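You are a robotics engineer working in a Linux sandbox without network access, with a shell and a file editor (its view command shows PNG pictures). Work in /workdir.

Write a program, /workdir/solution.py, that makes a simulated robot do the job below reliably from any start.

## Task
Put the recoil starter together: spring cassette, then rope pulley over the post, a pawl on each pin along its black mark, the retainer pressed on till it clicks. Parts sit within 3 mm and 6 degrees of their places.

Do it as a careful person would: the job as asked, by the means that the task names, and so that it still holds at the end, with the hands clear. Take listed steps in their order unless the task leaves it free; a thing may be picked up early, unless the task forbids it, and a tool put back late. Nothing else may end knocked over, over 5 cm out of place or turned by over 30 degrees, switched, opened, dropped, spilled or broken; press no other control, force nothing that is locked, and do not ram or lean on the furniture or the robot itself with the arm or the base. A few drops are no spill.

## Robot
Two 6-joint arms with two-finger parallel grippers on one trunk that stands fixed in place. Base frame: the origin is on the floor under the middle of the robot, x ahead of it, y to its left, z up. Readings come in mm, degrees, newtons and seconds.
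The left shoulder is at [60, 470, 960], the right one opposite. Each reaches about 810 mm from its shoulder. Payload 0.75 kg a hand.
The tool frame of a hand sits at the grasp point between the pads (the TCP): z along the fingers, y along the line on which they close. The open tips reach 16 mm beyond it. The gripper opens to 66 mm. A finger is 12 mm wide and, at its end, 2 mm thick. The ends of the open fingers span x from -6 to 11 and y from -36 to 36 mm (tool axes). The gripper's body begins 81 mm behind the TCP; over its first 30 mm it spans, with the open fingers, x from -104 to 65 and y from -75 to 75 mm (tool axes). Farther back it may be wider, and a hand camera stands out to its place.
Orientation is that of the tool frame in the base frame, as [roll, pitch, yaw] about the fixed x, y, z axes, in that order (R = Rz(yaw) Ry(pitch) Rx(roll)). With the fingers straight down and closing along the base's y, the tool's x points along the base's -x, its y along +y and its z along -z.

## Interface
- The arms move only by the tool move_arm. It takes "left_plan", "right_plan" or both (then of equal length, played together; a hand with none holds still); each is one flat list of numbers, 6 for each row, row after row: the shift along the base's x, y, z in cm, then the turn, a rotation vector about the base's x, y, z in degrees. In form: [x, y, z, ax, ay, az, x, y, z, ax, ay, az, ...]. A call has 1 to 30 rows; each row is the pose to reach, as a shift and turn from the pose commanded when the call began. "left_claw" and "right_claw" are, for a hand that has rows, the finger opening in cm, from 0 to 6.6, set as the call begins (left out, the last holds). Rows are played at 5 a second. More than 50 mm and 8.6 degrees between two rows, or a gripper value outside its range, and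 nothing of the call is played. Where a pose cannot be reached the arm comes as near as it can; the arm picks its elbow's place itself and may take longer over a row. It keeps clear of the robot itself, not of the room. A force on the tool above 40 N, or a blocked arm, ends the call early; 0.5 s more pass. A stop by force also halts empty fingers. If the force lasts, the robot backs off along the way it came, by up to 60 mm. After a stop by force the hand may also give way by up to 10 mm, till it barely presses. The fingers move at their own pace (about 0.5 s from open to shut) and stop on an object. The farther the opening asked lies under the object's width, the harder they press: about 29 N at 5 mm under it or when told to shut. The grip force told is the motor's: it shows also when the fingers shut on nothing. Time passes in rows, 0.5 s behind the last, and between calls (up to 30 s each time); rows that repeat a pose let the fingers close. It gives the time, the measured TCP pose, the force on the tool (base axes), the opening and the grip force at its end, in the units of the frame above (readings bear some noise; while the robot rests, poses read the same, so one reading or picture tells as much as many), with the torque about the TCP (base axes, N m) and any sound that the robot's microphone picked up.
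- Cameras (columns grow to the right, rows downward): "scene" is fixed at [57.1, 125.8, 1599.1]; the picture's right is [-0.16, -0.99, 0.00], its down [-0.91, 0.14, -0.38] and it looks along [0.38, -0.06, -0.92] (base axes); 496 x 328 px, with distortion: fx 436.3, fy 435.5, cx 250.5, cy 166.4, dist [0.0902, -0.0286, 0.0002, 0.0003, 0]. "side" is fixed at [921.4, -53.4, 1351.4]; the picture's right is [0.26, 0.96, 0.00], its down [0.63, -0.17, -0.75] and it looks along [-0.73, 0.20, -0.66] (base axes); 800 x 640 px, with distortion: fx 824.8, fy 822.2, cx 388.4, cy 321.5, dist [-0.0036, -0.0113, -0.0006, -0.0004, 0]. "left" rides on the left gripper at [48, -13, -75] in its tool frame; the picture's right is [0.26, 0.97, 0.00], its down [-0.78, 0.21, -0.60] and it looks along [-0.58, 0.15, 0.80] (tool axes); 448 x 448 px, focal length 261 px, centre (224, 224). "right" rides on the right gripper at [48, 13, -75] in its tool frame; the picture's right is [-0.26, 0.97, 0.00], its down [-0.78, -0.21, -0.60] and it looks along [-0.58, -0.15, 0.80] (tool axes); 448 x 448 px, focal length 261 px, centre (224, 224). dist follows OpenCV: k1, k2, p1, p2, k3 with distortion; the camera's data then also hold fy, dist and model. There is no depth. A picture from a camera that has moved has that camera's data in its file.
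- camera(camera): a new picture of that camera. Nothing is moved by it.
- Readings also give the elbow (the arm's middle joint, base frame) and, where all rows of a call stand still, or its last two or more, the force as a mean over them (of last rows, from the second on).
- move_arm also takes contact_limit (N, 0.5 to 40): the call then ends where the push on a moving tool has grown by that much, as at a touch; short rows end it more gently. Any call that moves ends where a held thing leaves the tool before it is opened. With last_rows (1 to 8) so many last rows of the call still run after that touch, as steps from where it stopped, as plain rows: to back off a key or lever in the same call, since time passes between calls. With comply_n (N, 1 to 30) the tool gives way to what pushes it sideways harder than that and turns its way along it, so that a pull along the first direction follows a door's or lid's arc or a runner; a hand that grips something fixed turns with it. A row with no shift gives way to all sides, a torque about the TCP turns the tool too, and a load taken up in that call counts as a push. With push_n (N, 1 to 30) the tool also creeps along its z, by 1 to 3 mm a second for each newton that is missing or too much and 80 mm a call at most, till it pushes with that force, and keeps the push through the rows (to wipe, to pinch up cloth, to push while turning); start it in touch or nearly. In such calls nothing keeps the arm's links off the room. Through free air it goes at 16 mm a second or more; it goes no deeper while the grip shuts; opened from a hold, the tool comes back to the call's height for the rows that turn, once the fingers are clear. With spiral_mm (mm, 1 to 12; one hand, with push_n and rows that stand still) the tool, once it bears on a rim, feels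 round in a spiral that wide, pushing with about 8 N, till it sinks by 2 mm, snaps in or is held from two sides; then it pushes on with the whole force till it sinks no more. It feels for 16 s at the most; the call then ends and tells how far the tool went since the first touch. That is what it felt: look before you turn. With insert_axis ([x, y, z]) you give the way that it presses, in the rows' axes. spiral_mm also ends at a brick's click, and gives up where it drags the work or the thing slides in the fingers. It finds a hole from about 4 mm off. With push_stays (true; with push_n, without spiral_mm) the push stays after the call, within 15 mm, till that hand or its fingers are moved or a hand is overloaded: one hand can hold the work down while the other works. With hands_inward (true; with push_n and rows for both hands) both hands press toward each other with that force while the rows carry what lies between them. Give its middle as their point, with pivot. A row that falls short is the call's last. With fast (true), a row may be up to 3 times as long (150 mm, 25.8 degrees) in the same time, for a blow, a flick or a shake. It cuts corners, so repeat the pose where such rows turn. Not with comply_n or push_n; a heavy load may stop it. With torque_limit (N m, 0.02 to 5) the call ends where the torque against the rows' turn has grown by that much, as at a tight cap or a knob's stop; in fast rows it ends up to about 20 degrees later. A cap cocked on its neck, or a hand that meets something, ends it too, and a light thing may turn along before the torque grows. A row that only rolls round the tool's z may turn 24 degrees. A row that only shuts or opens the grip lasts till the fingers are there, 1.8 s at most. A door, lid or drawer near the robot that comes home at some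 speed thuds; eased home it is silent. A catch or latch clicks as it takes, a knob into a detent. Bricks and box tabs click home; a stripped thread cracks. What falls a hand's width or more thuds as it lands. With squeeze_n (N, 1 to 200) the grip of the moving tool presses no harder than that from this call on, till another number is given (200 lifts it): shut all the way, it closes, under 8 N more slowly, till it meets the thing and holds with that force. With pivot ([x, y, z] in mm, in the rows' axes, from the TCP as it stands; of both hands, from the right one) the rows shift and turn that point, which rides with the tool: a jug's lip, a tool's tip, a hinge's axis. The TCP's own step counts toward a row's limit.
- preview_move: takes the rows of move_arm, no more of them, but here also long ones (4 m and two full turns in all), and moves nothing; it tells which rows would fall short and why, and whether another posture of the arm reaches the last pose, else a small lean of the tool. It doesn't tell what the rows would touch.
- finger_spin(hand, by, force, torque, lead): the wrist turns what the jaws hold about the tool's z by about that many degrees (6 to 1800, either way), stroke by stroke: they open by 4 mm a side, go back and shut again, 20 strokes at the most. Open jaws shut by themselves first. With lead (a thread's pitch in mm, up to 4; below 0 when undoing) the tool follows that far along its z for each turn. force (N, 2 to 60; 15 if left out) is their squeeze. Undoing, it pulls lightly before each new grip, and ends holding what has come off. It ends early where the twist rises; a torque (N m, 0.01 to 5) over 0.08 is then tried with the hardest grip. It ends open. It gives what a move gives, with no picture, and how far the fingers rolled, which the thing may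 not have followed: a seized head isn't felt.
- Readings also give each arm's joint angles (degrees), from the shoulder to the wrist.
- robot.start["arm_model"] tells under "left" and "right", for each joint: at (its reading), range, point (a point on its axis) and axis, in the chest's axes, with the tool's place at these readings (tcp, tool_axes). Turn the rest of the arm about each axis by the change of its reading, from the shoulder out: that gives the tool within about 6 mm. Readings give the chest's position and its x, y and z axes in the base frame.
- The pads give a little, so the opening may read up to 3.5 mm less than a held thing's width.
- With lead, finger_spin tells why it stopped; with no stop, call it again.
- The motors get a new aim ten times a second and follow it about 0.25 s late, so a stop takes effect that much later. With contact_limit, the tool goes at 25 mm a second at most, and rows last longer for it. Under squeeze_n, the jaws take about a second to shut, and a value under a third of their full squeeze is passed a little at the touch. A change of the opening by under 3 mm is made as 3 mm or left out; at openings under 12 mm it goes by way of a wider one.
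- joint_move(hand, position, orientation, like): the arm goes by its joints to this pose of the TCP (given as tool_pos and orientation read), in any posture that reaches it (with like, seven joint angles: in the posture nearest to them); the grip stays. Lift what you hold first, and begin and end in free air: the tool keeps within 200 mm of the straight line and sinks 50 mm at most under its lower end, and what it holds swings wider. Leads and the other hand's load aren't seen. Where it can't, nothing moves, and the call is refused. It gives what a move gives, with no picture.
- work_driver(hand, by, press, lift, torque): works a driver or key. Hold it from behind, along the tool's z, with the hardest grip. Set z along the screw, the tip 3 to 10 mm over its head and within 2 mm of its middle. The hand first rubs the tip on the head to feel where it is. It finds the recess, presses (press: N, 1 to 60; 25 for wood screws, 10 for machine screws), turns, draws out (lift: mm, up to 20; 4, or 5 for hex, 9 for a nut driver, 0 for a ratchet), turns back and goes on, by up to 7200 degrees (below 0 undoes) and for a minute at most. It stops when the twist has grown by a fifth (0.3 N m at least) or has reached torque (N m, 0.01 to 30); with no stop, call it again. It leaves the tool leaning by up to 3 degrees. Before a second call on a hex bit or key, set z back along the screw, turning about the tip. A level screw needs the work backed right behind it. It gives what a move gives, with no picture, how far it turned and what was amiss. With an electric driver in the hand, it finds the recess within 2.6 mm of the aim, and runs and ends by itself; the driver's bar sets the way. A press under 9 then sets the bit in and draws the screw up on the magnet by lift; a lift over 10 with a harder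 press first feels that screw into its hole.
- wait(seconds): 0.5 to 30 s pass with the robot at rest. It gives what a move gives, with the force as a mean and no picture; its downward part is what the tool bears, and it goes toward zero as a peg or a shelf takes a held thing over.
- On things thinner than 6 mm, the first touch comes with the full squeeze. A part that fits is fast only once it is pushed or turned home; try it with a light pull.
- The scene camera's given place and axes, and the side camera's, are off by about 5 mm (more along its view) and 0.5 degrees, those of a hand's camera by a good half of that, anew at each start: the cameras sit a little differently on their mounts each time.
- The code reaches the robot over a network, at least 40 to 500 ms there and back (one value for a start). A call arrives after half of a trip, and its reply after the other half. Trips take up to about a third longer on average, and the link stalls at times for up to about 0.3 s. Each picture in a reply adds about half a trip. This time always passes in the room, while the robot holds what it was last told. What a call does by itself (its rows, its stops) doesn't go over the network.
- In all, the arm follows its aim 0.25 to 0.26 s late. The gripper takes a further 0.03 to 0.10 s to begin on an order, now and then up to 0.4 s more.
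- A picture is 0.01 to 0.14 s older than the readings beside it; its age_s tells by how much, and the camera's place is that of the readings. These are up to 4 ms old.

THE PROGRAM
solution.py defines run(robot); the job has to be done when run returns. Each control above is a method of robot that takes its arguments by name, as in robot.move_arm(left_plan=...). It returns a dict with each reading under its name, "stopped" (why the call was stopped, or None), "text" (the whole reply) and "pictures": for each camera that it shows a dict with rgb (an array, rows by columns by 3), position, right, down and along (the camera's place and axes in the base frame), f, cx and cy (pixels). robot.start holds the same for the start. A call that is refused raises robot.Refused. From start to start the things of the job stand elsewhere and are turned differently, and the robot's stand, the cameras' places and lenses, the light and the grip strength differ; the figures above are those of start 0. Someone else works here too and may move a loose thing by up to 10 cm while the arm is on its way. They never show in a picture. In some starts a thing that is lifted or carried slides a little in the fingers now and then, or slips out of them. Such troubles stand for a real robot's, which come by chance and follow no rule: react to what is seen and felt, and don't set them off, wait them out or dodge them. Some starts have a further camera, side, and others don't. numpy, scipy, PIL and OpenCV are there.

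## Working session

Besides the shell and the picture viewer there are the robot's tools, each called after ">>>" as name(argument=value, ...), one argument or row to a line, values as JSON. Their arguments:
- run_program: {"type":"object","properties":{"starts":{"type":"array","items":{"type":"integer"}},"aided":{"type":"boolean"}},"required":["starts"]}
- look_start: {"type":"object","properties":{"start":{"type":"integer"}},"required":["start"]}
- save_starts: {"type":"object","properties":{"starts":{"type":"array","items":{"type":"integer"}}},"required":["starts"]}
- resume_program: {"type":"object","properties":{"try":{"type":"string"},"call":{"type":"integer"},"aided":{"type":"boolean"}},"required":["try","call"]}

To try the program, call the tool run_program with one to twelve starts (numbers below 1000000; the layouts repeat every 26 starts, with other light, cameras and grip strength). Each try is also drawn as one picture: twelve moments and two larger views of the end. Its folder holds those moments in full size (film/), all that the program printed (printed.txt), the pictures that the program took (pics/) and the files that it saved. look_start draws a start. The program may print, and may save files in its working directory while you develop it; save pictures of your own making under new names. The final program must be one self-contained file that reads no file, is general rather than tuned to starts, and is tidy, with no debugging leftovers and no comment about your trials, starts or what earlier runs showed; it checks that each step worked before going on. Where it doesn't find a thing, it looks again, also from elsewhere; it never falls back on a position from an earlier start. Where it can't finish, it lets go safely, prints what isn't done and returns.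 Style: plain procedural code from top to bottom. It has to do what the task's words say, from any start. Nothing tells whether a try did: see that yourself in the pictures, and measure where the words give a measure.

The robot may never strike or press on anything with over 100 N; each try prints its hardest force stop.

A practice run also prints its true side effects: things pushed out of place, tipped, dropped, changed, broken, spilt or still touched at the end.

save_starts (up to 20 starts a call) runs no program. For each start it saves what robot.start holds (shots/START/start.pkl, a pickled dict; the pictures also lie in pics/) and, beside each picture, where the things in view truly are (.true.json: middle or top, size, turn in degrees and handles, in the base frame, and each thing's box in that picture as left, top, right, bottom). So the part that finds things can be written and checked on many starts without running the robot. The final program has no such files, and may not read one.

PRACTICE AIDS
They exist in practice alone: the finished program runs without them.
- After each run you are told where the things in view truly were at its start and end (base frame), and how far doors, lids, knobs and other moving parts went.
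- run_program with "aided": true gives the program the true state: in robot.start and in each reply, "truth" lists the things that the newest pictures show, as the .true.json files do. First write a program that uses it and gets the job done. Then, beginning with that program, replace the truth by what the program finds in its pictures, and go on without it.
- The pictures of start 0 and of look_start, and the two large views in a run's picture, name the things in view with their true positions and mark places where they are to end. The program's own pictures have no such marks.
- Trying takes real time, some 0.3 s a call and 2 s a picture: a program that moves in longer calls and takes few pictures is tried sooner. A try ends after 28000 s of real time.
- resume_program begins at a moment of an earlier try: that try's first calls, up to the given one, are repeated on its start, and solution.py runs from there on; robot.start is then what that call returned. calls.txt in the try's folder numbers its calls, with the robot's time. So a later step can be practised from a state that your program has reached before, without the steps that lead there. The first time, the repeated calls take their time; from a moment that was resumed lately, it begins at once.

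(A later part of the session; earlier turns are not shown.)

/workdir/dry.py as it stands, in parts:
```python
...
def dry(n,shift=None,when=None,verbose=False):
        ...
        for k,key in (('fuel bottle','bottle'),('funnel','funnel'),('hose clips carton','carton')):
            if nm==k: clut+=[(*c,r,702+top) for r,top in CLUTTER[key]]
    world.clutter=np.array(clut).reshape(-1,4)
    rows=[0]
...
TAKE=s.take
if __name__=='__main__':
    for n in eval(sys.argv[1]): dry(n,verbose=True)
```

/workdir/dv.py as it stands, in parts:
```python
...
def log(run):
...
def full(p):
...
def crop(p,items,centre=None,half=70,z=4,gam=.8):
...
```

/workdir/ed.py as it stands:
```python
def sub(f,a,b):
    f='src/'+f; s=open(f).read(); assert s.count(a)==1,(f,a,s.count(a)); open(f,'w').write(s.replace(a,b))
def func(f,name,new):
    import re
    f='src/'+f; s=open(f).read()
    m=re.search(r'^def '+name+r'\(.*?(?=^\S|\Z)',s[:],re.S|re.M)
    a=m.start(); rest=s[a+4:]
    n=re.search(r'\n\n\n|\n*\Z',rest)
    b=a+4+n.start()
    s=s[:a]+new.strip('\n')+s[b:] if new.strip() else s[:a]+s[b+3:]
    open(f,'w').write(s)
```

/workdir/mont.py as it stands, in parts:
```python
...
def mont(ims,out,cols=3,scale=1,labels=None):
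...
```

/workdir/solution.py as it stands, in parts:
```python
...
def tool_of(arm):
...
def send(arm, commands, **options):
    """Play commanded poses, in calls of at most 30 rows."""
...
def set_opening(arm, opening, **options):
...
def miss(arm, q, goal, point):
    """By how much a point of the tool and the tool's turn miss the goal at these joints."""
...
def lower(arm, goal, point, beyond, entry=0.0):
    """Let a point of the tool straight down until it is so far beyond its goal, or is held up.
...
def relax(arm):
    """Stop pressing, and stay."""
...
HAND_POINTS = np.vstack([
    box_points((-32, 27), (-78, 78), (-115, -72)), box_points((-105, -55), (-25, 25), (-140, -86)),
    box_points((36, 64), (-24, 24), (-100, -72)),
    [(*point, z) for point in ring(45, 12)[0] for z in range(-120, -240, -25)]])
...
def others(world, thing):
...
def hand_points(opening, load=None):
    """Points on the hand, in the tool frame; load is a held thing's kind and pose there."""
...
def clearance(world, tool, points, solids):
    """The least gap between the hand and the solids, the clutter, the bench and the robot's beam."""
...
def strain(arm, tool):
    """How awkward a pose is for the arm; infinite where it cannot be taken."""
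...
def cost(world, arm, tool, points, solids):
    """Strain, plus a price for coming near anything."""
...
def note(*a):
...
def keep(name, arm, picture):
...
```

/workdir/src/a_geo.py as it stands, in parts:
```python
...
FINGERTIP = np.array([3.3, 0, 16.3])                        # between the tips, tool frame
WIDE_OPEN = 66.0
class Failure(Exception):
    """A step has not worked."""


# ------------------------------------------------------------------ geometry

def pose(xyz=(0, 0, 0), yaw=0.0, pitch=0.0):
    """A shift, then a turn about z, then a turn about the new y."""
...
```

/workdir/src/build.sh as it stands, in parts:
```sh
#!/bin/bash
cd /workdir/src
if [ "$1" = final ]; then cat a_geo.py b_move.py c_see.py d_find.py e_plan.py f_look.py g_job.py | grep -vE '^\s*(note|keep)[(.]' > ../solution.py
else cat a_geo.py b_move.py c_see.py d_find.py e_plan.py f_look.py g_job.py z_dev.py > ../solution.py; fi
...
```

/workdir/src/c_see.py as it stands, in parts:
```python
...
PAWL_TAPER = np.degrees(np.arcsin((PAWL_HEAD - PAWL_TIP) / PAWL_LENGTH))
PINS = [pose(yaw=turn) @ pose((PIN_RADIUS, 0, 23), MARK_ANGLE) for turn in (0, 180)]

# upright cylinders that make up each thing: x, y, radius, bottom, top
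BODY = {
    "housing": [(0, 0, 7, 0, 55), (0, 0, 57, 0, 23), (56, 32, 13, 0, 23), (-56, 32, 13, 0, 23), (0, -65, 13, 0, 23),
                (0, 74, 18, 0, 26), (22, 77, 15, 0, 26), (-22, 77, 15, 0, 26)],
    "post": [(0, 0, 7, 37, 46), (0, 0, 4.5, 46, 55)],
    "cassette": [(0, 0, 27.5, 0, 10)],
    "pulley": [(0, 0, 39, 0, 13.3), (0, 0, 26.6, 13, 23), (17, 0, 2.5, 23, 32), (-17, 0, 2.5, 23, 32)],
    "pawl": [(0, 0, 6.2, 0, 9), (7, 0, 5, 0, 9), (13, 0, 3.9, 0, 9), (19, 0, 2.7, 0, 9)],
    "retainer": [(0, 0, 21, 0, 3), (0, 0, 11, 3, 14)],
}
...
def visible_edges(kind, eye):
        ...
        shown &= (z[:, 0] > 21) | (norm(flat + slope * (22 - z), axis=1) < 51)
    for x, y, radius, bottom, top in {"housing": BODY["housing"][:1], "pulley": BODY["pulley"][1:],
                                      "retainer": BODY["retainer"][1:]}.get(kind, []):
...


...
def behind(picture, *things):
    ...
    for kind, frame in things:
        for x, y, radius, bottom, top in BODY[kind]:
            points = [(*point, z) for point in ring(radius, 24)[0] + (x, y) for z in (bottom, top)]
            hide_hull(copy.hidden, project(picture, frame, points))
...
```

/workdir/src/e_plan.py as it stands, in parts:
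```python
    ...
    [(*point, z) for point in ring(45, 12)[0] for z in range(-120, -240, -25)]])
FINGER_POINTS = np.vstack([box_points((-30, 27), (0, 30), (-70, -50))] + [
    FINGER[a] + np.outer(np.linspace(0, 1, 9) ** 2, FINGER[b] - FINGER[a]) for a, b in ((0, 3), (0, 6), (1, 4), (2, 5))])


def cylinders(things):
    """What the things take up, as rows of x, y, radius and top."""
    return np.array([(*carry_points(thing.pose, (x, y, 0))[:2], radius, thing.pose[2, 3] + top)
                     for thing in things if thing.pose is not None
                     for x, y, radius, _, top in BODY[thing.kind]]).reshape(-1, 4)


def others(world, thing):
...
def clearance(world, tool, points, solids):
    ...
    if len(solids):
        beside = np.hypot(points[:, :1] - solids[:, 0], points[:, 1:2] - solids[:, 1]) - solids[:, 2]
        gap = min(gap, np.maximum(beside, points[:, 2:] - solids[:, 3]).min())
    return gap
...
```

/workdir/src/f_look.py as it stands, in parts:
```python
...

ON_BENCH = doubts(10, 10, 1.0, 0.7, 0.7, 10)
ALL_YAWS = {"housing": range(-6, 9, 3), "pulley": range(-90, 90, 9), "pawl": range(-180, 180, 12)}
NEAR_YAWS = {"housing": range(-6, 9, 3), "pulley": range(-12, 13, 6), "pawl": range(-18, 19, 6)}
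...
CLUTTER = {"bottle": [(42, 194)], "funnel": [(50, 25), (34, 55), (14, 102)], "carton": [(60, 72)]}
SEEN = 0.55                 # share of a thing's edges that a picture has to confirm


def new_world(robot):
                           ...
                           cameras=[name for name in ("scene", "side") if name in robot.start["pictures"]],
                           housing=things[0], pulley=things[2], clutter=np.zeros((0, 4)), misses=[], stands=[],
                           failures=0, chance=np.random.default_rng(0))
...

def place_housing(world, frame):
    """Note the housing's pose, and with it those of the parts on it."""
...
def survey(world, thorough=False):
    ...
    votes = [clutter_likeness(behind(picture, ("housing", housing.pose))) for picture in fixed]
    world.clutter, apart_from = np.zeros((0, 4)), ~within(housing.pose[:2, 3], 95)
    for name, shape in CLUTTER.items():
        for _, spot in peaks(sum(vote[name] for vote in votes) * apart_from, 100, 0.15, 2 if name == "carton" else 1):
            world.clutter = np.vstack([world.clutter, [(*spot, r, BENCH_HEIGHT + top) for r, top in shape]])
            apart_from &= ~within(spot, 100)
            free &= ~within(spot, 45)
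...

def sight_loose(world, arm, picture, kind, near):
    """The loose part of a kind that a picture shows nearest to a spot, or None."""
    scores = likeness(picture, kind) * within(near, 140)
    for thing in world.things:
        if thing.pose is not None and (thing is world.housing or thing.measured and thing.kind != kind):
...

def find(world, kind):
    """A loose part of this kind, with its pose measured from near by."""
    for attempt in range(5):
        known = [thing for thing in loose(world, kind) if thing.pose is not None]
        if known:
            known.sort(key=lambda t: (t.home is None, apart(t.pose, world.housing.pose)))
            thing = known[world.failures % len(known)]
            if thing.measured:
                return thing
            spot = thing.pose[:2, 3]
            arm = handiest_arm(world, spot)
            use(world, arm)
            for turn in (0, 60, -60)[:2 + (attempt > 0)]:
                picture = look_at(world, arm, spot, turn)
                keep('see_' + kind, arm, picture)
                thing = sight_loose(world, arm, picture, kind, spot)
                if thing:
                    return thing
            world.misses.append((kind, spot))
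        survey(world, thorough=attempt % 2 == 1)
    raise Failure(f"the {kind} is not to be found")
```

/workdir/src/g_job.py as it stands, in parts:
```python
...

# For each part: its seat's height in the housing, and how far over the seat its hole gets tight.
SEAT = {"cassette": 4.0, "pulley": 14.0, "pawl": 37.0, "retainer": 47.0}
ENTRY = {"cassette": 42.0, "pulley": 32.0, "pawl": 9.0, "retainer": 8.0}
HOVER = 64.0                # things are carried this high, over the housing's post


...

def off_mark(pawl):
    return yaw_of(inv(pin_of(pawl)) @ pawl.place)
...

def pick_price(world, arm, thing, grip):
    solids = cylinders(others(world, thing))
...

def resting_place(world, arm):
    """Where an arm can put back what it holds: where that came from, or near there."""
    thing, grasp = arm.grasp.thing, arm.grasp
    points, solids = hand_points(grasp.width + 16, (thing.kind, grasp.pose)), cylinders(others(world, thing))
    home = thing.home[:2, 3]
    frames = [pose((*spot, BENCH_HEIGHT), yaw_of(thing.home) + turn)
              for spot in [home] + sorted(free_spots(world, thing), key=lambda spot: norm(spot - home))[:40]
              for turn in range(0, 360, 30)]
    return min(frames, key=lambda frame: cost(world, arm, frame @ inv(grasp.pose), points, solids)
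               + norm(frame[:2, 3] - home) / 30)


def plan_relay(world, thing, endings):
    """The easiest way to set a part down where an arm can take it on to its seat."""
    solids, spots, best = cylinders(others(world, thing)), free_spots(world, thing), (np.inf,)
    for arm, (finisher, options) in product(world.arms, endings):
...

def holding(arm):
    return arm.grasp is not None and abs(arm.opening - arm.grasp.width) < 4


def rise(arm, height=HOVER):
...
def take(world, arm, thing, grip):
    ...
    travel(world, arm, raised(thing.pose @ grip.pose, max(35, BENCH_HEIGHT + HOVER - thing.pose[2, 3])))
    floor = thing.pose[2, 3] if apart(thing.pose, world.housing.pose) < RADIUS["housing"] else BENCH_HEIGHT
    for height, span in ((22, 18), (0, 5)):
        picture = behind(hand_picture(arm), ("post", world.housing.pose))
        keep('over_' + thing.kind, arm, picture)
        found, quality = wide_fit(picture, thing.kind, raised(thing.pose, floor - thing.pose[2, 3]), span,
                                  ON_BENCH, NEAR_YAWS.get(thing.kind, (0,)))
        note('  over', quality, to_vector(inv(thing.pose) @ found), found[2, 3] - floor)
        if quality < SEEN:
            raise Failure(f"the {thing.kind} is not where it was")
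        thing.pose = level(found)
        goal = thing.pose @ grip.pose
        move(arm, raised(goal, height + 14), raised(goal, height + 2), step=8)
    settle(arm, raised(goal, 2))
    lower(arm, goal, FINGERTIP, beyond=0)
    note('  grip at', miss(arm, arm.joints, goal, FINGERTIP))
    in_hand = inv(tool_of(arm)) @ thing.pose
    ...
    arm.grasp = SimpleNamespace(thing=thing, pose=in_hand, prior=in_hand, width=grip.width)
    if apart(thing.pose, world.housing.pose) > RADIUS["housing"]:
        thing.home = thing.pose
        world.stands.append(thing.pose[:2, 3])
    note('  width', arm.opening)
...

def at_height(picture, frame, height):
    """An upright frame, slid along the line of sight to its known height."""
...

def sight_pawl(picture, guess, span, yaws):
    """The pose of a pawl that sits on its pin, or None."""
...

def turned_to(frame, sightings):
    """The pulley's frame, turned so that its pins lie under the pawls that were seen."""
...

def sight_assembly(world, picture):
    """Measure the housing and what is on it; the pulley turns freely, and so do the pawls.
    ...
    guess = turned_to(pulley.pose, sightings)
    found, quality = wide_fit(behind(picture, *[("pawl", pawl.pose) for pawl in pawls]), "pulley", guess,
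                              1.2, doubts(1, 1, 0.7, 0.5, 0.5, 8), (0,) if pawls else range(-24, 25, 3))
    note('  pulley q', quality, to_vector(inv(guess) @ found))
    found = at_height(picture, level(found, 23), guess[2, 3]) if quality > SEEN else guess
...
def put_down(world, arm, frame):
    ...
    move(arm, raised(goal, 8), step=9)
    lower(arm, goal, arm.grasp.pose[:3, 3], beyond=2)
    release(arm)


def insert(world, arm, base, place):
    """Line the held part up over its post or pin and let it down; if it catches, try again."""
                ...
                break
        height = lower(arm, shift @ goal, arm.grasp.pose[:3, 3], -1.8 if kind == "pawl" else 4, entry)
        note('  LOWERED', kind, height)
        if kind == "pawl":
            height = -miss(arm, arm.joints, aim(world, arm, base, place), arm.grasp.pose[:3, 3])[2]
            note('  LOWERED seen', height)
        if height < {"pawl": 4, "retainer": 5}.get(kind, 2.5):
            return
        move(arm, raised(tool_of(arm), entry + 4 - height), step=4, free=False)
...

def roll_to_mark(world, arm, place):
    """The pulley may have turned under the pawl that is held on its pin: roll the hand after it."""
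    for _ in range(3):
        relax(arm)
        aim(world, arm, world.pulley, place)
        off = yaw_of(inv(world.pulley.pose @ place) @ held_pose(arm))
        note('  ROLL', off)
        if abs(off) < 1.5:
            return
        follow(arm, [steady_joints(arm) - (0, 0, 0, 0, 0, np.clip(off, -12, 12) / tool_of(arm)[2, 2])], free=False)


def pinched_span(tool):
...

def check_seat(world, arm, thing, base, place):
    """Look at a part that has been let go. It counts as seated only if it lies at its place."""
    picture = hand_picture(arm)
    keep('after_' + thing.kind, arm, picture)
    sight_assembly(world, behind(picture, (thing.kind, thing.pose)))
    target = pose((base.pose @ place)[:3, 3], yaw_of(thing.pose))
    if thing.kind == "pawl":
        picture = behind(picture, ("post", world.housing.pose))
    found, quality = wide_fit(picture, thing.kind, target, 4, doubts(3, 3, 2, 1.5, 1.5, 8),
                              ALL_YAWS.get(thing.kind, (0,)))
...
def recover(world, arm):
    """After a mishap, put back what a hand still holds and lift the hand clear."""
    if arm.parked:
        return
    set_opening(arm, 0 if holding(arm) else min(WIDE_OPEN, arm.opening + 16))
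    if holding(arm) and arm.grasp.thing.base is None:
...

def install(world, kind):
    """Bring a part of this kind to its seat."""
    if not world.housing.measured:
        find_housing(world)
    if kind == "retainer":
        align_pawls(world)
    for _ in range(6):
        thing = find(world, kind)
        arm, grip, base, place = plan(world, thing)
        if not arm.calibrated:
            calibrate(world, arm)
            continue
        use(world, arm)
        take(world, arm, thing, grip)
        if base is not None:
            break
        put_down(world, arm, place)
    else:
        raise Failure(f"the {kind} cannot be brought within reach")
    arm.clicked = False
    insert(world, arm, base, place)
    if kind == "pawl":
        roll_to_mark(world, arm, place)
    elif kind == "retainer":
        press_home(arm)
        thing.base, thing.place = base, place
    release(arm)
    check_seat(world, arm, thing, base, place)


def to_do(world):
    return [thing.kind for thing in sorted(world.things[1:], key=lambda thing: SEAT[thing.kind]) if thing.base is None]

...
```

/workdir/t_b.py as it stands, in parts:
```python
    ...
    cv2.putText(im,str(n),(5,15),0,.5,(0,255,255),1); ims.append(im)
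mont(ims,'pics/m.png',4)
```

```bash
cd /workdir; cat > e1.py <<'EOF'
from ed import *
# --- solids with a bore
sub('c_see.py','''# upright cylinders that make up each thing: x, y, radius, bottom, top
BODY = {
    "housing": [(0, 0, 7, 0, 55), (0, 0, 57, 0, 23), (56, 32, 13, 0, 23), (-56, 32, 13, 0, 23), (0, -65, 13, 0, 23),
                (0, 74, 18, 0, 26), (22, 77, 15, 0, 26), (-22, 77, 15, 0, 26)],
''','''# upright cylinders that make up each thing: x, y, radius, bottom, top, and the bore of a hollow one
BODY = {
    "housing": [(0, 0, 7, 0, 46), (0, 0, 4.5, 46, 55), (0, 0, 52, 0, 4), (0, 0, 56.5, 0, 22.5, 52),
                (55, 32, 11, 0, 22.5), (-55, 32, 11, 0, 22.5), (0, -64, 11, 0, 22.5),
                (0, 74, 18, 0, 26), (22, 77, 15, 0, 26), (-22, 77, 15, 0, 26)],
''')
sub('c_see.py','{"housing": BODY["housing"][:1], "pulley"','{"housing": [(0, 0, 7, 0, 55)], "pulley"')
sub('c_see.py','''        for x, y, radius, bottom, top in BODY[kind]:
            points = [(*point, z)''','''        for x, y, radius, bottom, top, *_ in BODY[kind]:
            points = [(*point, z)''')
func('e_plan.py','cylinders','''
def cylinders(things):
    """What the things take up, as rows of x, y, radius, top and bore."""
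    return np.array([(*carry_points(thing.pose, (x, y, 0))[:2], radius, thing.pose[2, 3] + top, *(bore or [-np.inf]))
                     for thing in things if thing.pose is not None
                     for x, y, radius, _, top, *bore in BODY[thing.kind]]).reshape(-1, 5)
''')
sub('e_plan.py','''        beside = np.hypot(points[:, :1] - solids[:, 0], points[:, 1:2] - solids[:, 1]) - solids[:, 2]
''','''        outward = np.hypot(points[:, :1] - solids[:, 0], points[:, 1:2] - solids[:, 1])
        beside = np.maximum(outward - solids[:, 2], solids[:, 4] - outward)
''')
sub('e_plan.py','''FINGER_POINTS = np.vstack([box_points((-30, 27), (0, 30), (-70, -50))] + [
    FINGER[a] + np.outer(np.linspace(0, 1, 9) ** 2, FINGER[b] - FINGER[a]) for a, b in ((0, 3), (0, 6), (1, 4), (2, 5))])
''','''FINGER_EDGES = FINGER[[0, 1, 2, 0]] + np.linspace(0, 1, 9)[:, None, None] ** 2 * (FINGER[3:] - FINGER[[0, 1, 2, 0]])
FINGER_POINTS = np.vstack([box_points((-30, 27), (0, 30), (-70, -50)), *FINGER_EDGES,
                           *(FINGER_EDGES[:5, ::2] + FINGER_EDGES[:5, 1::2]) / 2])
''')
sub('f_look.py','clutter=np.zeros((0, 4))','clutter=np.zeros((0, 5))')
sub('f_look.py','np.zeros((0, 4)), ~within','np.zeros((0, 5)), ~within')
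sub('f_look.py','''            world.clutter = np.vstack([world.clutter, [(*spot, r, BENCH_HEIGHT + top) for r, top in shape]])
''','''            solids = [(*spot, radius, BENCH_HEIGHT + top, -np.inf) for radius, top in shape]
            world.clutter = np.vstack([world.clutter, solids])
''')
sub('../dry.py','702+top) for r,top in CLUTTER[key]]','702+top,-np.inf) for r,top in CLUTTER[key]]')
sub('../dry.py','reshape(-1,4)','reshape(-1,5)')
EOF
python e1.py; src/build.sh; cat >> t_s.py <<'EOF'
EOF
cat > t_s.py <<'EOF'
from dv import *
import time
MIDDLE = {"cassette": (0, 0, 8), "pulley": (0, 0, 21), "pawl": (6, 0, 4.5), "retainer": (0, 0, 4)}
ASKEW = doubts(10, 10, 10, 12, 12, 12)
def askew(picture, kind, spot):
    eye=picture.camera[:3,3]; point=np.r_[spot, BENCH_HEIGHT+{"pulley":23}.get(kind,7)]
    leans=[(0,0)]+[(lean,way) for lean,step in ((22,60),(50,36),(85,30))[:3 if kind=='pawl' else 1] for way in range(0,360,step)]
    fits=[]
    for height,(lean,way) in product((0,16,32),leans):
        frame=pose(point+(eye-point)*height/(eye-point)[2],way,lean)@pose(yaw=-way)@pose((0,0,-MIDDLE[kind][2]))
        if frame[:3,2]@(eye-point)>0.3*norm(eye-point):
            fits.append((*wide_fit(picture,kind,frame,10,ASKEW,ALL_YAWS.get(kind,(0,))),height,lean,way))
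    return sorted(fits,key=lambda f:-f[1])
if __name__=='__main__':
  L=log(sys.argv[1]); kind=sys.argv[2]; ims=[]
  for i in map(int,sys.argv[3].split(',')):
    name,side,p,tool,op,prior=L[i][:6]; p=full(p); w=pickle.loads(L[i][6])
    p=behind(p,('post',w.housing.pose),*[(t.kind,t.pose) for t in seated(w,kind)])
    sc=likeness(p,kind)*within(tool[:2,3],200)
    for q,spot in peaks(sc,22,.3,2):
        t0=time.time(); F=askew(p,kind,spot)
        print(i,name,round(q,2),spot,round(time.time()-t0,1),'s')
        for f in F[:3]: print('     ',round(f[1],2),carry_points(f[0],MIDDLE[kind]),'lean',round(lean_of(f[0])),'yaw',round(yaw_of(f[0])),f[2:])
        im=crop(p,[(kind,F[0][0])],half=60,z=3); cv2.putText(im,f'{i} {F[0][1]:.2f} {lean_of(F[0][0]):.0f}',(5,15),0,.5,(0,255,255),1); ims.append(im)
  mont(ims,'pics/m.png',4)
EOF
python t_s.py 033_start60 retainer 69,70,71; cp pics/m.png pics/m2.png; python t_s.py 033_start74 pawl 54,55,60,61,63
```

```text
1724 ../solution.py
69 see_retainer 1.4 [366.  28.] 1.0 s
      0.8 [358.83  36.1  728.59] lean 1 yaw 0 (32, 22, 60)
      0.8 [358.86  36.07 728.52] lean 1 yaw 0 (16, 0, 0)
      0.79 [358.81  36.12 728.64] lean 1 yaw 0 (32, 22, 0)
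70 see_retainer 1.39 [368.  38.] 1.0 s
      0.86 [358.28  35.55 727.52] lean 0 yaw 0 (16, 22, 180)
      0.82 [357.91  35.54 727.96] lean 0 yaw 0 (0, 0, 0)
      0.81 [357.75  35.53 728.24] lean 1 yaw 0 (32, 22, 0)
70 see_retainer 0.36 [450. 112.] 1.0 s
      0.53 [413.38 101.48 737.04] lean 27 yaw -3 (32, 22, 60)
      0.51 [447.68 120.98 712.17] lean 27 yaw 3 (0, 22, 300)
      0.5 [452.52 122.67 709.26] lean 3 yaw 0 (0, 0, 0)
71 see_retainer 1.37 [366.  28.] 1.0 s
      0.79 [357.66  35.78 728.84] lean 1 yaw 0 (16, 0, 0)
      0.79 [357.61  35.82 728.94] lean 1 yaw 0 (32, 22, 0)
      0.78 [359.28  34.46 726.66] lean 1 yaw 0 (16, 22, 60)
71 see_retainer 0.32 [442.  42.] 0.9 s
      0.54 [434.99  54.79 721.7 ] lean 19 yaw 0 (16, 22, 0)
      0.53 [451.79  32.76 708.83] lean 33 yaw -3 (0, 22, 240)
      0.52 [400.72  64.48 743.11] lean 29 yaw 0 (32, 22, 180)
54 after_pawl 1.45 [448.  12.] 6.2 s
      0.97 [437.07  19.26 733.22] lean 43 yaw -85 (16, 50, 252)
      0.97 [437.04  19.28 733.29] lean 43 yaw -85 (16, 50, 288)
      0.97 [436.85  19.42 733.77] lean 44 yaw -85 (32, 50, 288)
54 after_pawl 0.54 [584. 156.] 3.2 s
      0.79 [540.68 128.11 732.05] lean 53 yaw -78 (32, 50, 288)
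      0.71 [578.57 163.21 709.25] lean 18 yaw -117 (0, 22, 240)
      0.7 [538.79 134.64 739.62] lean 25 yaw -114 (32, 22, 240)
55 over_pawl 1.51 [448.   8.] 5.9 s
      0.99 [436.7   18.67 733.61] lean 43 yaw -86 (16, 50, 252)
      0.99 [436.47  18.85 734.1 ] lean 43 yaw -85 (32, 50, 252)
      0.95 [436.68  18.68 733.65] lean 43 yaw -86 (32, 22, 240)
55 over_pawl 0.69 [578. 166.] 2.8 s
      0.95 [537.63 141.58 742.21] lean 9 yaw -125 (32, 0, 0)
      0.95 [537.67 145.98 744.88] lean 90 yaw -93 (32, 85, 180)
      0.94 [576.24 160.95 708.93] lean 32 yaw -121 (0, 22, 180)
60 see_pawl 1.53 [448. 134.] 5.3 s
      0.73 [449.04 136.09 712.8 ] lean 55 yaw -169 (0, 50, 72)
      0.72 [429.99 143.3  726.81] lean 37 yaw -149 (16, 22, 240)
      0.71 [452.97 129.63 703.27] lean 23 yaw 7 (0, 22, 300)
60 see_pawl 1.27 [452. 194.] 5.5 s
      1.0 [421.44 204.77 746.02] lean 5 yaw 157 (32, 0, 0)
      0.99 [421.73 204.63 745.64] lean 6 yaw 157 (32, 22, 60)
      0.99 [422.1  204.49 745.17] lean 6 yaw 157 (32, 22, 120)
61 over_pawl 1.51 [418. 150.] 6.5 s
      1.0 [427.68 148.43 732.62] lean 46 yaw -78 (16, 50, 252)
      1.0 [427.77 148.41 732.87] lean 46 yaw -78 (32, 50, 252)
      1.0 [427.77 148.4  732.88] lean 46 yaw -79 (32, 50, 288)
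61 over_pawl 0.9 [416. 216.] 5.3 s
      0.97 [424.25 201.8  746.35] lean 7 yaw 156 (32, 22, 60)
      0.96 [424.28 201.77 746.42] lean 6 yaw 156 (32, 0, 0)
      0.96 [424.21 201.85 746.29] lean 6 yaw 156 (32, 22, 0)
63 see_pawl 1.52 [440. 140.] 5.5 s
      0.99 [428.83 149.1  732.83] lean 46 yaw -78 (16, 50, 252)
      0.74 [435.96 142.98 716.42] lean 39 yaw -88 (0, 22, 300)
      0.7 [447.33 139.65 702.94] lean 78 yaw 33 (0, 85, 90)
63 see_pawl 1.41 [438. 210.] 5.4 s
      1.0 [422.18 204.34 745.76] lean 7 yaw 158 (32, 0, 0)
      1.0 [422.06 204.33 745.97] lean 7 yaw 158 (32, 22, 0)
      1.0 [422.23 204.33 745.65] lean 7 yaw 158 (32, 22, 60)
```

View /workdir/pics/m.png

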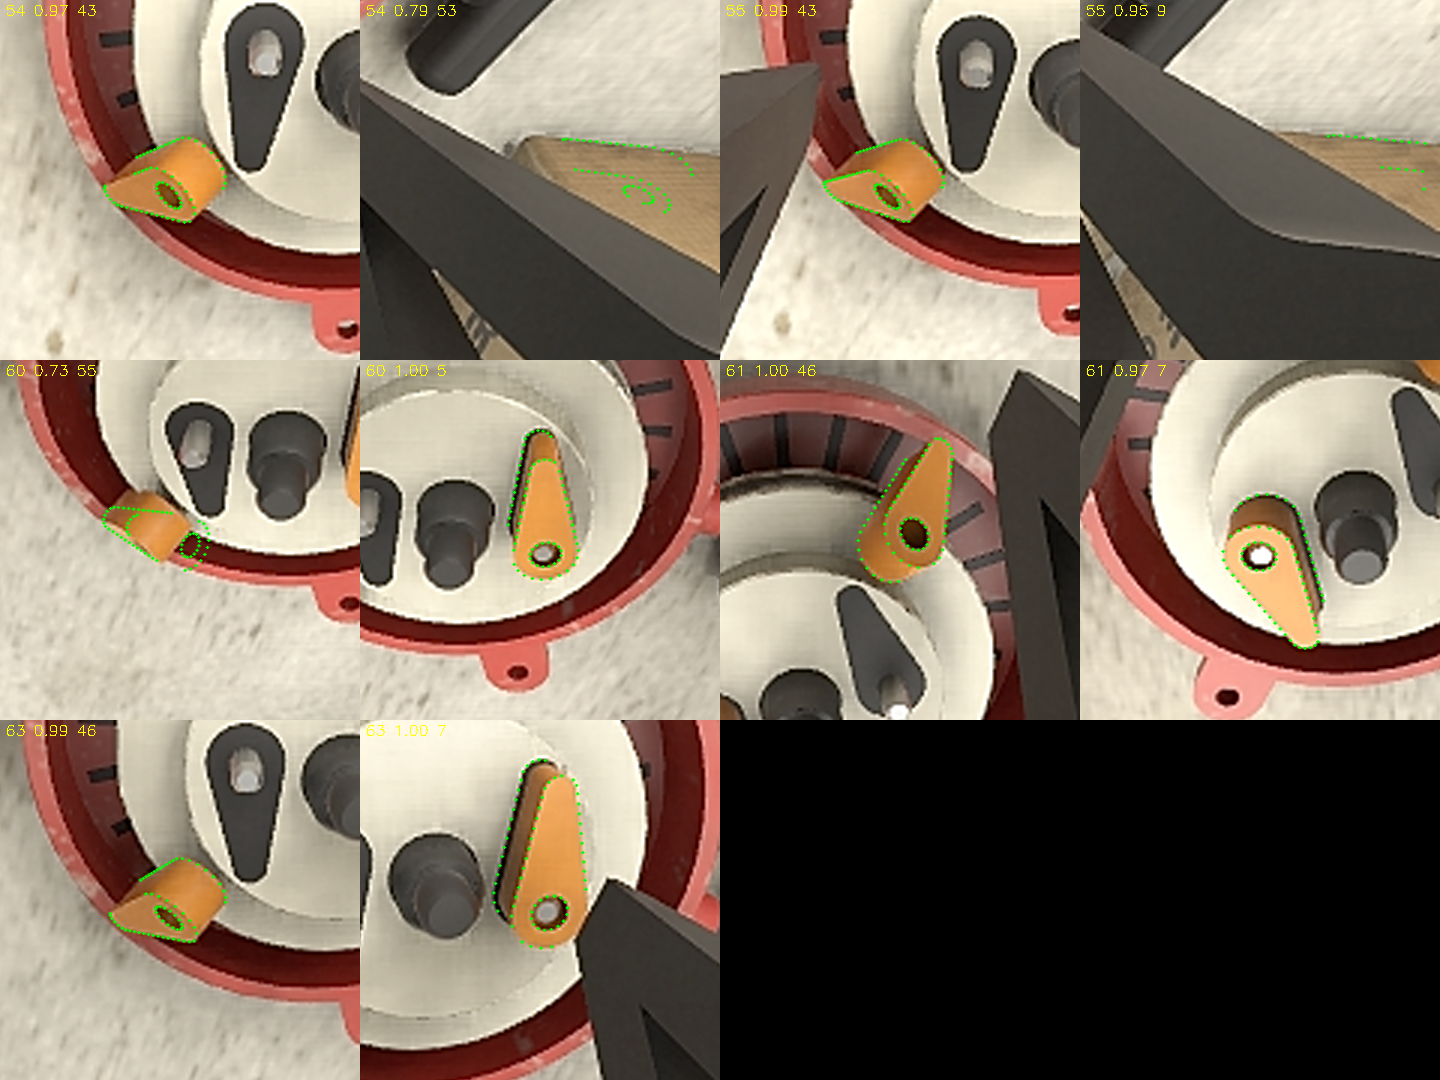

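```bash
cd /workdir; for k in cassette pulley pawl retainer; do echo "$k: $(grep -h "^  CHECK $k" runs/02[3-9]*/notes.txt runs/03*/notes.txt | awk '{print $3}' | sort -n | tr '\n' ' ')"; done; grep -h "pulley q" runs/03*/notes.txt | awk '{print $3}' | sort -n | uniq -c | tr '\n' ' '; grep -h "LOWERED retainer" runs/03*/notes.txt | tr '\n' ' '; grep -h "grip at" runs/03*/notes.txt | tr -d '[]' | awk '{print $5}' | sort -n | tr '\n' ' '
```

```text
cassette: 0.83 0.83 0.84 0.85 0.85 0.86 0.87 0.87 0.87 0.87 0.88 0.88 0.88 0.88 0.89 0.9 0.91 0.94 0.94 0.94 0.95 0.96 
pulley: 0.81 0.81 0.82 0.84 0.85 0.86 0.86 0.87 0.87 0.87 0.88 0.88 0.88 0.89 0.89 0.91 0.91 0.92 0.93 0.95 0.95 0.97 
pawl: 0.39 0.68 0.75 0.78 0.78 0.78 0.79 0.81 0.81 0.85 0.87 0.87 0.89 0.9 0.92 0.92 0.92 0.93 0.93 0.93 0.93 0.93 0.94 0.95 0.95 0.95 0.95 0.96 0.96 0.97 0.97 0.97 0.97 0.98 0.98 0.99 0.99 0.99 0.99 1.0 1.0 
retainer: 0.62 0.62 0.68 0.68 0.68 0.69 0.71 0.72 0.72 0.75 0.76 0.77 0.78 0.79 0.8 0.81 0.86 
      2 0.6       2 0.62       3 0.63       3 0.65       3 0.66       1 0.67       5 0.68       2 0.69       2 0.7       7 0.71       6 0.72       8 0.73      14 0.74      12 0.75       9 0.76      11 0.77       8 0.78      15 0.79      12 0.8      10 0.81      10 0.82       8 0.83      13 0.84      14 0.85      16 0.86       7 0.87      15 0.88      15 0.89      10 0.9      10 0.91       6 0.92       8 0.93       6 0.94       7 0.95       1 0.96       5 0.97       1 0.98   LOWERED retainer 1.71   LOWERED retainer 0.55   LOWERED retainer 1.77   LOWERED retainer 1.85   LOWERED retainer 1.57   LOWERED retainer 1.3   LOWERED retainer 0.72   LOWERED retainer 1.03   LOWERED retainer 1.38   LOWERED retainer 0.17   LOWERED retainer 1.28   LOWERED retainer 1.69   LOWERED retainer 0.85   LOWERED retainer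 1.78 -7.02 -2.31 -2.2 -0.88 -0.68 -0.66 -0.63 -0.62 -0.6 -0.58 -0.58 -0.57 -0.56 -0.55 -0.52 -0.49 -0.49 -0.48 -0.47 -0.46 -0.46 -0.45 -0.44 -0.44 -0.41 -0.37 -0.37 -0.37 -0.37 -0.36 -0.35 -0.34 -0.34 -0.34 -0.33 -0.33 -0.32 -0.32 -0.3 -0.28 -0.28 -0.25 -0.24 -0.23 -0.2 -0.19 -0.19 -0.17 -0.17 -0.15 -0.13 -0.13 -0.13 -0.1 -0.1 -0.08 -0.07 -0.07 -0.03 -0.03 -0.01 -0. -0. 0.02 0.04 0.05 0.07 0.08 0.1 0.11 0.13 0.17 0.18 0.21 0.21 0.23 0.26 0.26 0.28 0.29 0.3 0.31 0.32 0.4 0.4 0.43 0.45 0.46 0.48 0.58 0.61 0.65 0.68 0.69 0.75 0.76 0.77 0.82 0.84 0.86 0.89 0.91 0.97 1.21 1.28 1.29 1.29 1.3 1.37 1.38 1.38 1.49 1.7 1.75 1.83 1.91 1.95 2.53 3.6 
```

```bash
cd /workdir; cat > e1.py <<'EOF'
from ed import *
import re
def cut(f,name):
    s=open('src/'+f).read(); m=re.search(r'^def '+name+r'\(',s,re.M); rest=s[m.start():]
    n=re.search(r'\n\n\n|\n*\Z',rest); code=rest[:n.start()]; func(f,name,''); return code
moved=[cut('g_job.py',n) for n in ('seats','pin_of','off_mark','at_height','sight_pawl','turned_to','sight_assembly')]
sub('g_job.py','''# For each part: its seat's height in the housing, and how far over the seat its hole gets tight.
SEAT = {"cassette": 4.0, "pulley": 14.0, "pawl": 37.0, "retainer": 47.0}
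ENTRY = {"cassette": 42.0, "pulley": 32.0, "pawl": 9.0, "retainer": 8.0}
HOVER = 64.0                # things are carried this high, over the housing's post
''','''HOVER = 64.0                # things are carried this high, over the housing's post
''')
sub('c_see.py','''PINS = [pose(yaw=turn) @ pose((PIN_RADIUS, 0, 23), MARK_ANGLE) for turn in (0, 180)]
''','''PINS = [pose(yaw=turn) @ pose((PIN_RADIUS, 0, 23), MARK_ANGLE) for turn in (0, 180)]
OTHER_FACE = from_vector((0, 0, 9, 180, 0, 0))              # a pawl is the same upside down

# each part's seat over the housing's underside, and how far over the seat its hole gets tight
SEAT = {"cassette": 4.0, "pulley": 14.0, "pawl": 37.0, "retainer": 47.0}
ENTRY = {"cassette": 42.0, "pulley": 32.0, "pawl": 9.0, "retainer": 8.0}
''')
sub('f_look.py','def place_housing(world, frame):','\n\n\n'.join(moved[:3])+'''


def lies_flat(frame):
    return lean_of(frame) < 5 and abs(frame[2, 3] - BENCH_HEIGHT) < 4


def place_housing(world, frame):''')
sub('f_look.py','def sight_loose(','\n\n\n'.join(moved[3:])+'\n\n\ndef sight_loose(')
sub('f_look.py','''    found, quality = wide_fit(behind(picture, *[("pawl", pawl.pose) for pawl in pawls]), "pulley", guess,
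                              1.2, doubts(1, 1, 0.7, 0.5, 0.5, 8), (0,) if pawls else range(-24, 25, 3))
''','''    view, doubt = behind(picture, *[("pawl", pawl.pose) for pawl in pawls]), doubts(1, 1, 0.7, 0.5, 0.5, 8)
    found, quality = wide_fit(view, "pulley", guess, 1.2, doubt, (0,) if pawls else range(-24, 25, 3))
    if not sightings and quality < 0.8:
        spun = wide_fit(view, "pulley", guess, 1.2, doubt, range(-90, 90, 3))
        note('  pulley spun', spun[1], to_vector(inv(guess) @ spun[0]))
        found, quality = spun if spun[1] > quality + 0.1 else (found, quality)
''')
func('f_look.py','sight_loose','''
def sight_seated(world, picture, thing, base, place):
    """Whether a picture shows a part at this seat; if so, it counts as seated from now on."""
    target = pose((base.pose @ place)[:3, 3], yaw_of(thing.pose))
    if thing.kind == "pawl":
        picture = behind(picture, ("post", world.housing.pose))
    found, quality = wide_fit(picture, thing.kind, target, 4, doubts(3, 3, 2, 1.5, 1.5, 8),
                              ALL_YAWS.get(thing.kind, (0,)))
    error = to_vector(inv(target) @ found)
    note('  CHECK', thing.kind, quality, error)
    if quality < CLEAR[thing.kind] - 0.1 or norm(error[:3]) > 2.7 or norm(error[3:5]) > 4:
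        return False
    thing.pose = at_height(picture, level(found), target[2, 3])
    thing.base, thing.place = base, inv(base.pose) @ thing.pose
    return True


def sight_askew(picture, kind, spot):
    """Fit a part that may lie on or against something, anywhere along the line of sight to a spot."""
    middle = {"cassette": 8, "pulley": 22, "pawl": 5, "retainer": 5}[kind]
    point, fits = np.r_[spot, BENCH_HEIGHT + middle], []
    sight = picture.camera[:3, 3] - point
    cones = [(0, 360), (22, 60)] + [(48, 36)] * (kind != "pulley") + [(85, 30)] * (kind == "pawl")
    for (lean, step), height in product(cones, (0, 16, 32)):
        for way in range(0, 360, step):
            frame = pose(point + sight * height / sight[2], way, lean) @ pose((0, 0, -middle), -way)
            if frame[:3, 2] @ sight > 0.3 * norm(sight):
                found, quality = wide_fit(picture, kind, frame, 10, ASKEW, ALL_YAWS.get(kind, (0,)))
                shown = len(edges_in_view(picture, kind, found)[0])
                shown /= len(visible_edges(kind, (inv(found) @ picture.camera)[:3, 3]))
                fits.append((found, quality * min(1, shown / 0.8)))
    return best_fit(fits)


def sight_loose(world, picture, kind, near):
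    """The part of a kind, not yet noted as seated, that a picture shows nearest to a spot, or None."""
    def nearest(frame):
        return min(loose(world, kind), key=lambda thing: 100 if thing.pose is None else apart(thing.pose, frame))

    if norm(near - world.housing.pose[:2, 3]) < 75 and attempt(sight_assembly, world, picture):
        thing = nearest(world.housing.pose)
        if kind != "retainer" and thing.pose is not None and any(
                sight_seated(world, picture, thing, *seat) for seat in seats(world, kind)[:2]):
            return thing
    picture = behind(picture, *[(kind, thing.pose) for thing in seated(world, kind)])
    scores = likeness(picture, kind) * within(near, 140)
    for thing in world.things[1:]:
        if thing.measured and thing.base is None and thing.kind != kind:
            scores[within(thing.pose[:2, 3], RADIUS[thing.kind] / 2)] = 0
    for score, spot in sorted(peaks(scores, 22, 0.4, 3), key=lambda peak: norm(peak[1] - near)) + [(0, near)]:
        found, quality = wide_fit(picture, kind, pose((*spot, BENCH_HEIGHT)), 12, ON_BENCH, ALL_YAWS.get(kind, (0,)))
        note('  sight', kind, spot, score, quality, found[:3, 3], yaw_of(found))
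        if quality < CLEAR[kind] and score > 0.5:
            found, quality = sight_askew(picture, kind, spot)
            note('  ASKEW', quality, found[:3, 3], 'lean', lean_of(found), 'r', apart(found, world.housing.pose))
        if quality >= CLEAR[kind]:
            thing = nearest(found)
            thing.pose, thing.measured = level(found) if lies_flat(found) else found, True
            return thing
    return None
''')
func('f_look.py','find','''
def find(world, kind):
    """A part of this kind, with its pose measured from near by. If it is not where it
    was thought to be, the bench is surveyed anew and the assembly is searched too."""
    for count in range(5):
        known = sorted((thing for thing in loose(world, kind) if thing.pose is not None),
                       key=lambda thing: (thing.home is None, apart(thing.pose, world.housing.pose)))
        known = known[world.failures // 2 % len(known):][:1] if known else []
        if known and known[0].measured:
            return known[0]
        for spot in [thing.pose[:2, 3] for thing in known + [world.housing] * (count % 2)]:
            arm = handiest_arm(world, spot)
            use(world, arm)
            for turn in np.roll((0, 60, -60), world.failures // 2):
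                picture = look_at(world, arm, spot, turn)
                keep('see_' + kind, arm, picture)
                thing = sight_loose(world, picture, kind, spot)
                if thing:
                    return thing
            world.misses.append((kind, spot))
        survey(world, thorough=count % 2 == 1)
    raise Failure(f"the {kind} is not to be found")
''')
sub('f_look.py','''ON_BENCH = doubts(10, 10, 1.0, 0.7, 0.7, 10)
''','''ON_BENCH, ASKEW = doubts(10, 10, 1.0, 0.7, 0.7, 10), doubts(10, 10, 10, 12, 12, 12)
''')
sub('f_look.py','''SEEN = 0.55                 # share of a thing's edges that a picture has to confirm
''','''
# the share of a thing's edges that a picture has to confirm: where it is expected, and anywhere else
SEEN, CLEAR = 0.55, {"cassette": 0.72, "pulley": 0.75, "pawl": 0.8, "retainer": 0.68}
''')
code=cut('g_job.py','attempt')
sub('a_geo.py','''    """A step has not worked."""
''','''    """A step has not worked."""


'''+code+'\n')

func('g_job.py','grips','''
def new_grip(shut, opening, width, tilt, risk, misfit=np.eye(4)):
    """A way to hold a part: the tool's pose on it before and after the fingers shut and draw
    it straight, the opening to come with, the width held and a price for its being unsure."""
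    return SimpleNamespace(pose=misfit @ shut, shut=shut, opening=opening, width=width, tilt=tilt, risk=risk)


def grips(kind, to_seat=True):
    """The grips for a part. To be seated, a pawl is held across its head with its inner flank flat on a pad,
    or the finger would not fit in beside the post. Else it may also be taken askew, or by its ends."""
    height, opening, width = {"cassette": (1.5, 66, 54.4), "pulley": (14.5, 66, 52.0),
                              "pawl": (3.5, 42, 10.5), "retainer": (6.0, 46, 20.5)}[kind]
    ways = [(0, spin, 0, width, 0) for spin in range(0, 360, 15)]
    if kind == "pawl":
        ways = [(skew / 18, spin + side * PAWL_TAPER, side * skew, width, (skew / 15) ** 2) for spin in (0, 180)
                for side, skew in ([(-1, 0)] if to_seat else product((-1, 1), (0, 22, 44)))]
        if not to_seat:
            ways += [(7.7, spin, 0, 26.0, 24) for spin in (85, 90, 95, 265, 270, 275)]
    holds = []
    for (along, spin, skew, width, risk), tilt in product(ways, range(-40, 55, 5)):
        slant = 5 * np.sin(np.radians(tilt))
        tips = (slant, 0, max(height, 1 + abs(slant))) if kind == "pawl" else (0, 0, height + abs(slant))
        shut = pose((along, 0, 0), spin) @ pose(tips, 0, 180 - tilt) @ pose(-FINGERTIP)
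        holds.append(new_grip(shut, opening, width, tilt, risk, pose(yaw=skew)))
    return holds


def tight_grips(kind):
    """The grips for a part that lies askew or hemmed in, with the fingers only a little open.
    A pawl may be rolled a little between the pads, or be held by its ends from far round its side."""
    rolls = [pose((0, 0, 4.5)) @ from_vector((0, 0, 0, roll, 0, 0)) @ pose((0, 0, -4.5)) for roll in (0, 20, -20)]
    holds = []
    for grip, roll, spare in product(grips(kind, False), rolls[:3 if kind == "pawl" else 1], (8, 14)):
        misfit = roll @ grip.pose @ inv(grip.shut)
        if grip.risk < 20:
            holds.append(new_grip(grip.shut, min(WIDE_OPEN, grip.width + spare + norm(to_vector(misfit)[3:]) / 4),
                                  grip.width, grip.tilt, grip.risk + lean_of(roll) / 10 + 10 / spare, misfit))
    for spin, tilt, depth, spare in product((90, 270), range(-70, 45, 5), (0, 1.5, 3), (8, 14)) if kind == "pawl" else ():
        shut = pose((7.7, 0, 4.5), spin, 180 - tilt) @ pose((0, 0, depth) - FINGERTIP)
        holds.append(new_grip(shut, 26 + spare, 26.0, tilt, 9 - depth + 10 / spare))
    return holds
''')
func('g_job.py','pick_price','''
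def pick_price(world, arm, thing, grip, points=None):
    points = hand_points(grip.opening) if points is None else points
    return (cost(world, arm, thing.pose @ grip.pose, points, cylinders(others(world, thing))) + grip.risk
            + 0.7 * (not arm.calibrated) + 2 * world.failures * world.chance.random())


def plan_rescue(world, thing):
    """Arm and grip for a part that lies askew or on top of something. The fingers have to fit
    in between what is around it, and to come down level with each other."""
    solids = np.vstack([cylinders(others(world, thing)), (*thing.pose[:2, 3], 200, BENCH_HEIGHT, -np.inf)])
    faces = [thing.pose, thing.pose @ OTHER_FACE] if thing.kind == "pawl" else [thing.pose]
    best = (np.inf,)
    for thing.pose, arm, grip in product(faces, world.arms, tight_grips(thing.kind)):
        tool = thing.pose @ grip.pose
        price = strain(arm, tool) < best[0] and pick_price(world, arm, thing, grip, HAND_POINTS) + (tool[2, 1] / 0.2) ** 2
        if price and price < best[0]:
            gap = min(clearance(world, tool, hand_points(opening), solids)
                      for opening in np.linspace(grip.opening, grip.width + 2, 3))
            if gap > -1.5 and price + max(0, 2.5 - gap) ** 2 < best[0]:
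                best = price + max(0, 2.5 - gap) ** 2, thing.pose, arm, grip
                note('    option', price, gap)
    if best[0] == np.inf:
        raise Failure(f"no hand can get at the {thing.kind}")
    thing.pose = best[1]
    note('RESCUE', best[0], best[2].side, 'tilt', best[3].tilt, 'open', best[3].opening, best[3].width, 'risk', best[3].risk, 'z', (best[1] @ best[3].pose)[:3, 2], 'y', (best[1] @ best[3].pose)[:3, 1])
    return best[2:]
''')
func('g_job.py','resting_place','''
def resting_place(world, arm):
    """Where an arm can put back what it holds: where that came from, or near there.
    If the hand cannot lean back far enough to lay it flat, it has to topple the rest of the way."""
    thing, grasp = arm.grasp.thing, arm.grasp
    points, solids = hand_points(grasp.width + 16, (thing.kind, grasp.pose)), cylinders(others(world, thing))
    rest = min(0, 35 - np.degrees(np.arcsin(grasp.pose[0, 2])))
    attitude = inv(grasp.pose) @ pose(FINGERTIP, 0, rest) @ pose(-FINGERTIP) @ grasp.pose
    home = thing.home[:2, 3]
    frames = [pose((*spot, BENCH_HEIGHT), yaw_of(thing.home) + turn) @ attitude
              for spot in [home] + sorted(free_spots(world, thing), key=lambda spot: norm(spot - home))[:40]
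              for turn in range(0, 360, 30)]
    return min(frames, key=lambda frame: cost(world, arm, frame @ inv(grasp.pose), points, solids)
               + norm(frame[:2, 3] - home) / 30)
''')
func('g_job.py','holding','''
def holding(arm):
    return arm.grasp is not None and abs(arm.opening - arm.grasp.width) < 1 + 0.07 * arm.grasp.width
''')
sub('g_job.py','''    floor = thing.pose[2, 3] if apart(thing.pose, world.housing.pose) < RADIUS["housing"] else BENCH_HEIGHT
''','''    flat = lies_flat(thing.pose)
''')
sub('g_job.py','''        found, quality = wide_fit(picture, thing.kind, raised(thing.pose, floor - thing.pose[2, 3]), span,
                                  ON_BENCH, NEAR_YAWS.get(thing.kind, (0,)))
        note('  over', quality, to_vector(inv(thing.pose) @ found), found[2, 3] - floor)
''','''        guess = raised(thing.pose, BENCH_HEIGHT - thing.pose[2, 3]) if flat else thing.pose
        found, quality = wide_fit(picture, thing.kind, guess, span, ON_BENCH if flat else 3 * ASKEW,
                                  NEAR_YAWS.get(thing.kind, (0,)))
        note('  over', quality, to_vector(inv(thing.pose) @ found), found[2, 3] - BENCH_HEIGHT)
''')
sub('g_job.py','''        thing.pose = level(found)
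        goal = thing.pose @ grip.pose
''','''        thing.pose = level(found) if flat else found
        goal = thing.pose @ grip.pose
''')
sub('g_job.py','''    lower(arm, goal, FINGERTIP, beyond=0)
    note('  grip at',''','''    if lower(arm, goal, FINGERTIP, beyond=0 if flat else 0.7) > 4:
        raise Failure(f"the fingers do not get down beside the {thing.kind}")
    note('  grip at',''')
sub('g_job.py','''    if apart(thing.pose, world.housing.pose) > RADIUS["housing"]:
        thing.home = thing.pose
''','''    if flat or thing.home is None:
        thing.home = thing.pose
''')
func('g_job.py','release','''
def release(arm, spread=16.0):
    """Open the fingers by so much and lift them away."""
    thing = arm.grasp.thing
    thing.pose, thing.measured, arm.grasp = level(held_pose(arm)), False, None
    set_opening(arm, min(WIDE_OPEN, arm.opening + spread))
    keep('open_' + thing.kind, arm, hand_picture(arm))
    rise(arm, max(HOVER, thing.pose[2, 3] - BENCH_HEIGHT + 30))
    set_opening(arm, WIDE_OPEN)
''')
sub('g_job.py','''    lower(arm, goal, arm.grasp.pose[:3, 3], beyond=2)
    release(arm)
''','''    lower(arm, goal, arm.grasp.pose[:3, 3], beyond=2)
    relax(arm)
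    release(arm)
''')
sub('g_job.py','''        height = lower(arm, shift @ goal, arm.grasp.pose[:3, 3], -1.8 if kind == "pawl" else 4, entry)
        note('  LOWERED', kind, height)
        if kind == "pawl":
            height = -miss(arm, arm.joints, aim(world, arm, base, place), arm.grasp.pose[:3, 3])[2]
            note('  LOWERED seen', height)
        if height < {"pawl": 4, "retainer": 5}.get(kind, 2.5):
''','''        height = lower(arm, shift @ goal, arm.grasp.pose[:3, 3], -1.3 if kind == "pawl" else 4, entry)
        note('  LOWERED', kind, height)
        if kind == "pawl":
            height = roll_to_mark(world, arm, place)
        if height < {"pawl": 3.5, "retainer": 5}.get(kind, 2.5):
''')
code=cut('g_job.py','roll_to_mark')
sub('g_job.py','def insert(world','''def roll_to_mark(world, arm, place):
    """The pulley may have turned under the pawl that is held on its pin: roll the hand after it.
    Gives the pawl's height over its seat, as last seen."""
    for tries_left in (2, 1, 0):
        error = miss(arm, arm.joints, aim(world, arm, world.pulley, place), arm.grasp.pose[:3, 3])
        note('  ROLL', -error[5], 'height', -error[2])
        if -error[2] > 3.5 or abs(error[5]) < 2.2 or not tries_left:
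            return -error[2]
        send(arm, [arm.command @ pose(yaw=np.clip(error[5], -7, 7) / tool_of(arm)[2, 2])] * 2)


def insert(world''')
func('g_job.py','check_seat','''
def check_seat(world, arm, thing, base, place):
    """Look at a part that has been let go."""
    picture = hand_picture(arm)
    keep('after_' + thing.kind, arm, picture)
    sight_assembly(world, behind(picture, (thing.kind, thing.pose)))
    if not sight_seated(world, picture, thing, base, place):
        raise Failure(f"the {thing.kind} is not to be seen at its place")
''')
func('g_job.py','install','''
def install(world, kind):
    """Bring a part of this kind to its seat, if need be with stops on the bench."""
    if not world.housing.measured:
        find_housing(world)
    for _ in range(8):
        thing = find(world, kind)
        if thing.base is not None:
            return
        arm, grip, base, place = plan(world, thing) if lies_flat(thing.pose) else (*plan_rescue(world, thing), None, None)
        if not arm.calibrated:
            calibrate(world, arm)
            continue
        if kind == "retainer" and base is not None:
            align_pawls(world)
        use(world, arm)
        take(world, arm, thing, grip)
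        if base is not None:
            break
        put_down(world, arm, resting_place(world, arm) if place is None else place)
    else:
        raise Failure(f"the {kind} cannot be brought within reach")
    arm.clicked = False
    insert(world, arm, base, place)
    if kind == "retainer":
        press_home(arm)
        thing.base, thing.place = base, place
    if kind != "pawl":
        relax(arm)
    release(arm, 3.3 if kind == "pawl" else 16)
    check_seat(world, arm, thing, base, place)
''')
sub('g_job.py','''    if arm.parked:
        return
    set_opening(arm, 0 if holding(arm)''','''    for thing in world.things[1:]:
        thing.measured = False
    if arm.parked:
        return
    set_opening(arm, 0 if holding(arm)''')
EOF
python e1.py; src/build.sh; grep -n "sight_loose\|def attempt\|for attempt" solution.py
```

```text
1815 ../solution.py
33:def attempt(step, *arguments):
823:    for attempt in range(200):
1190:def sight_loose(world, picture, kind, near):
1233:                thing = sight_loose(world, picture, kind, spot)
```

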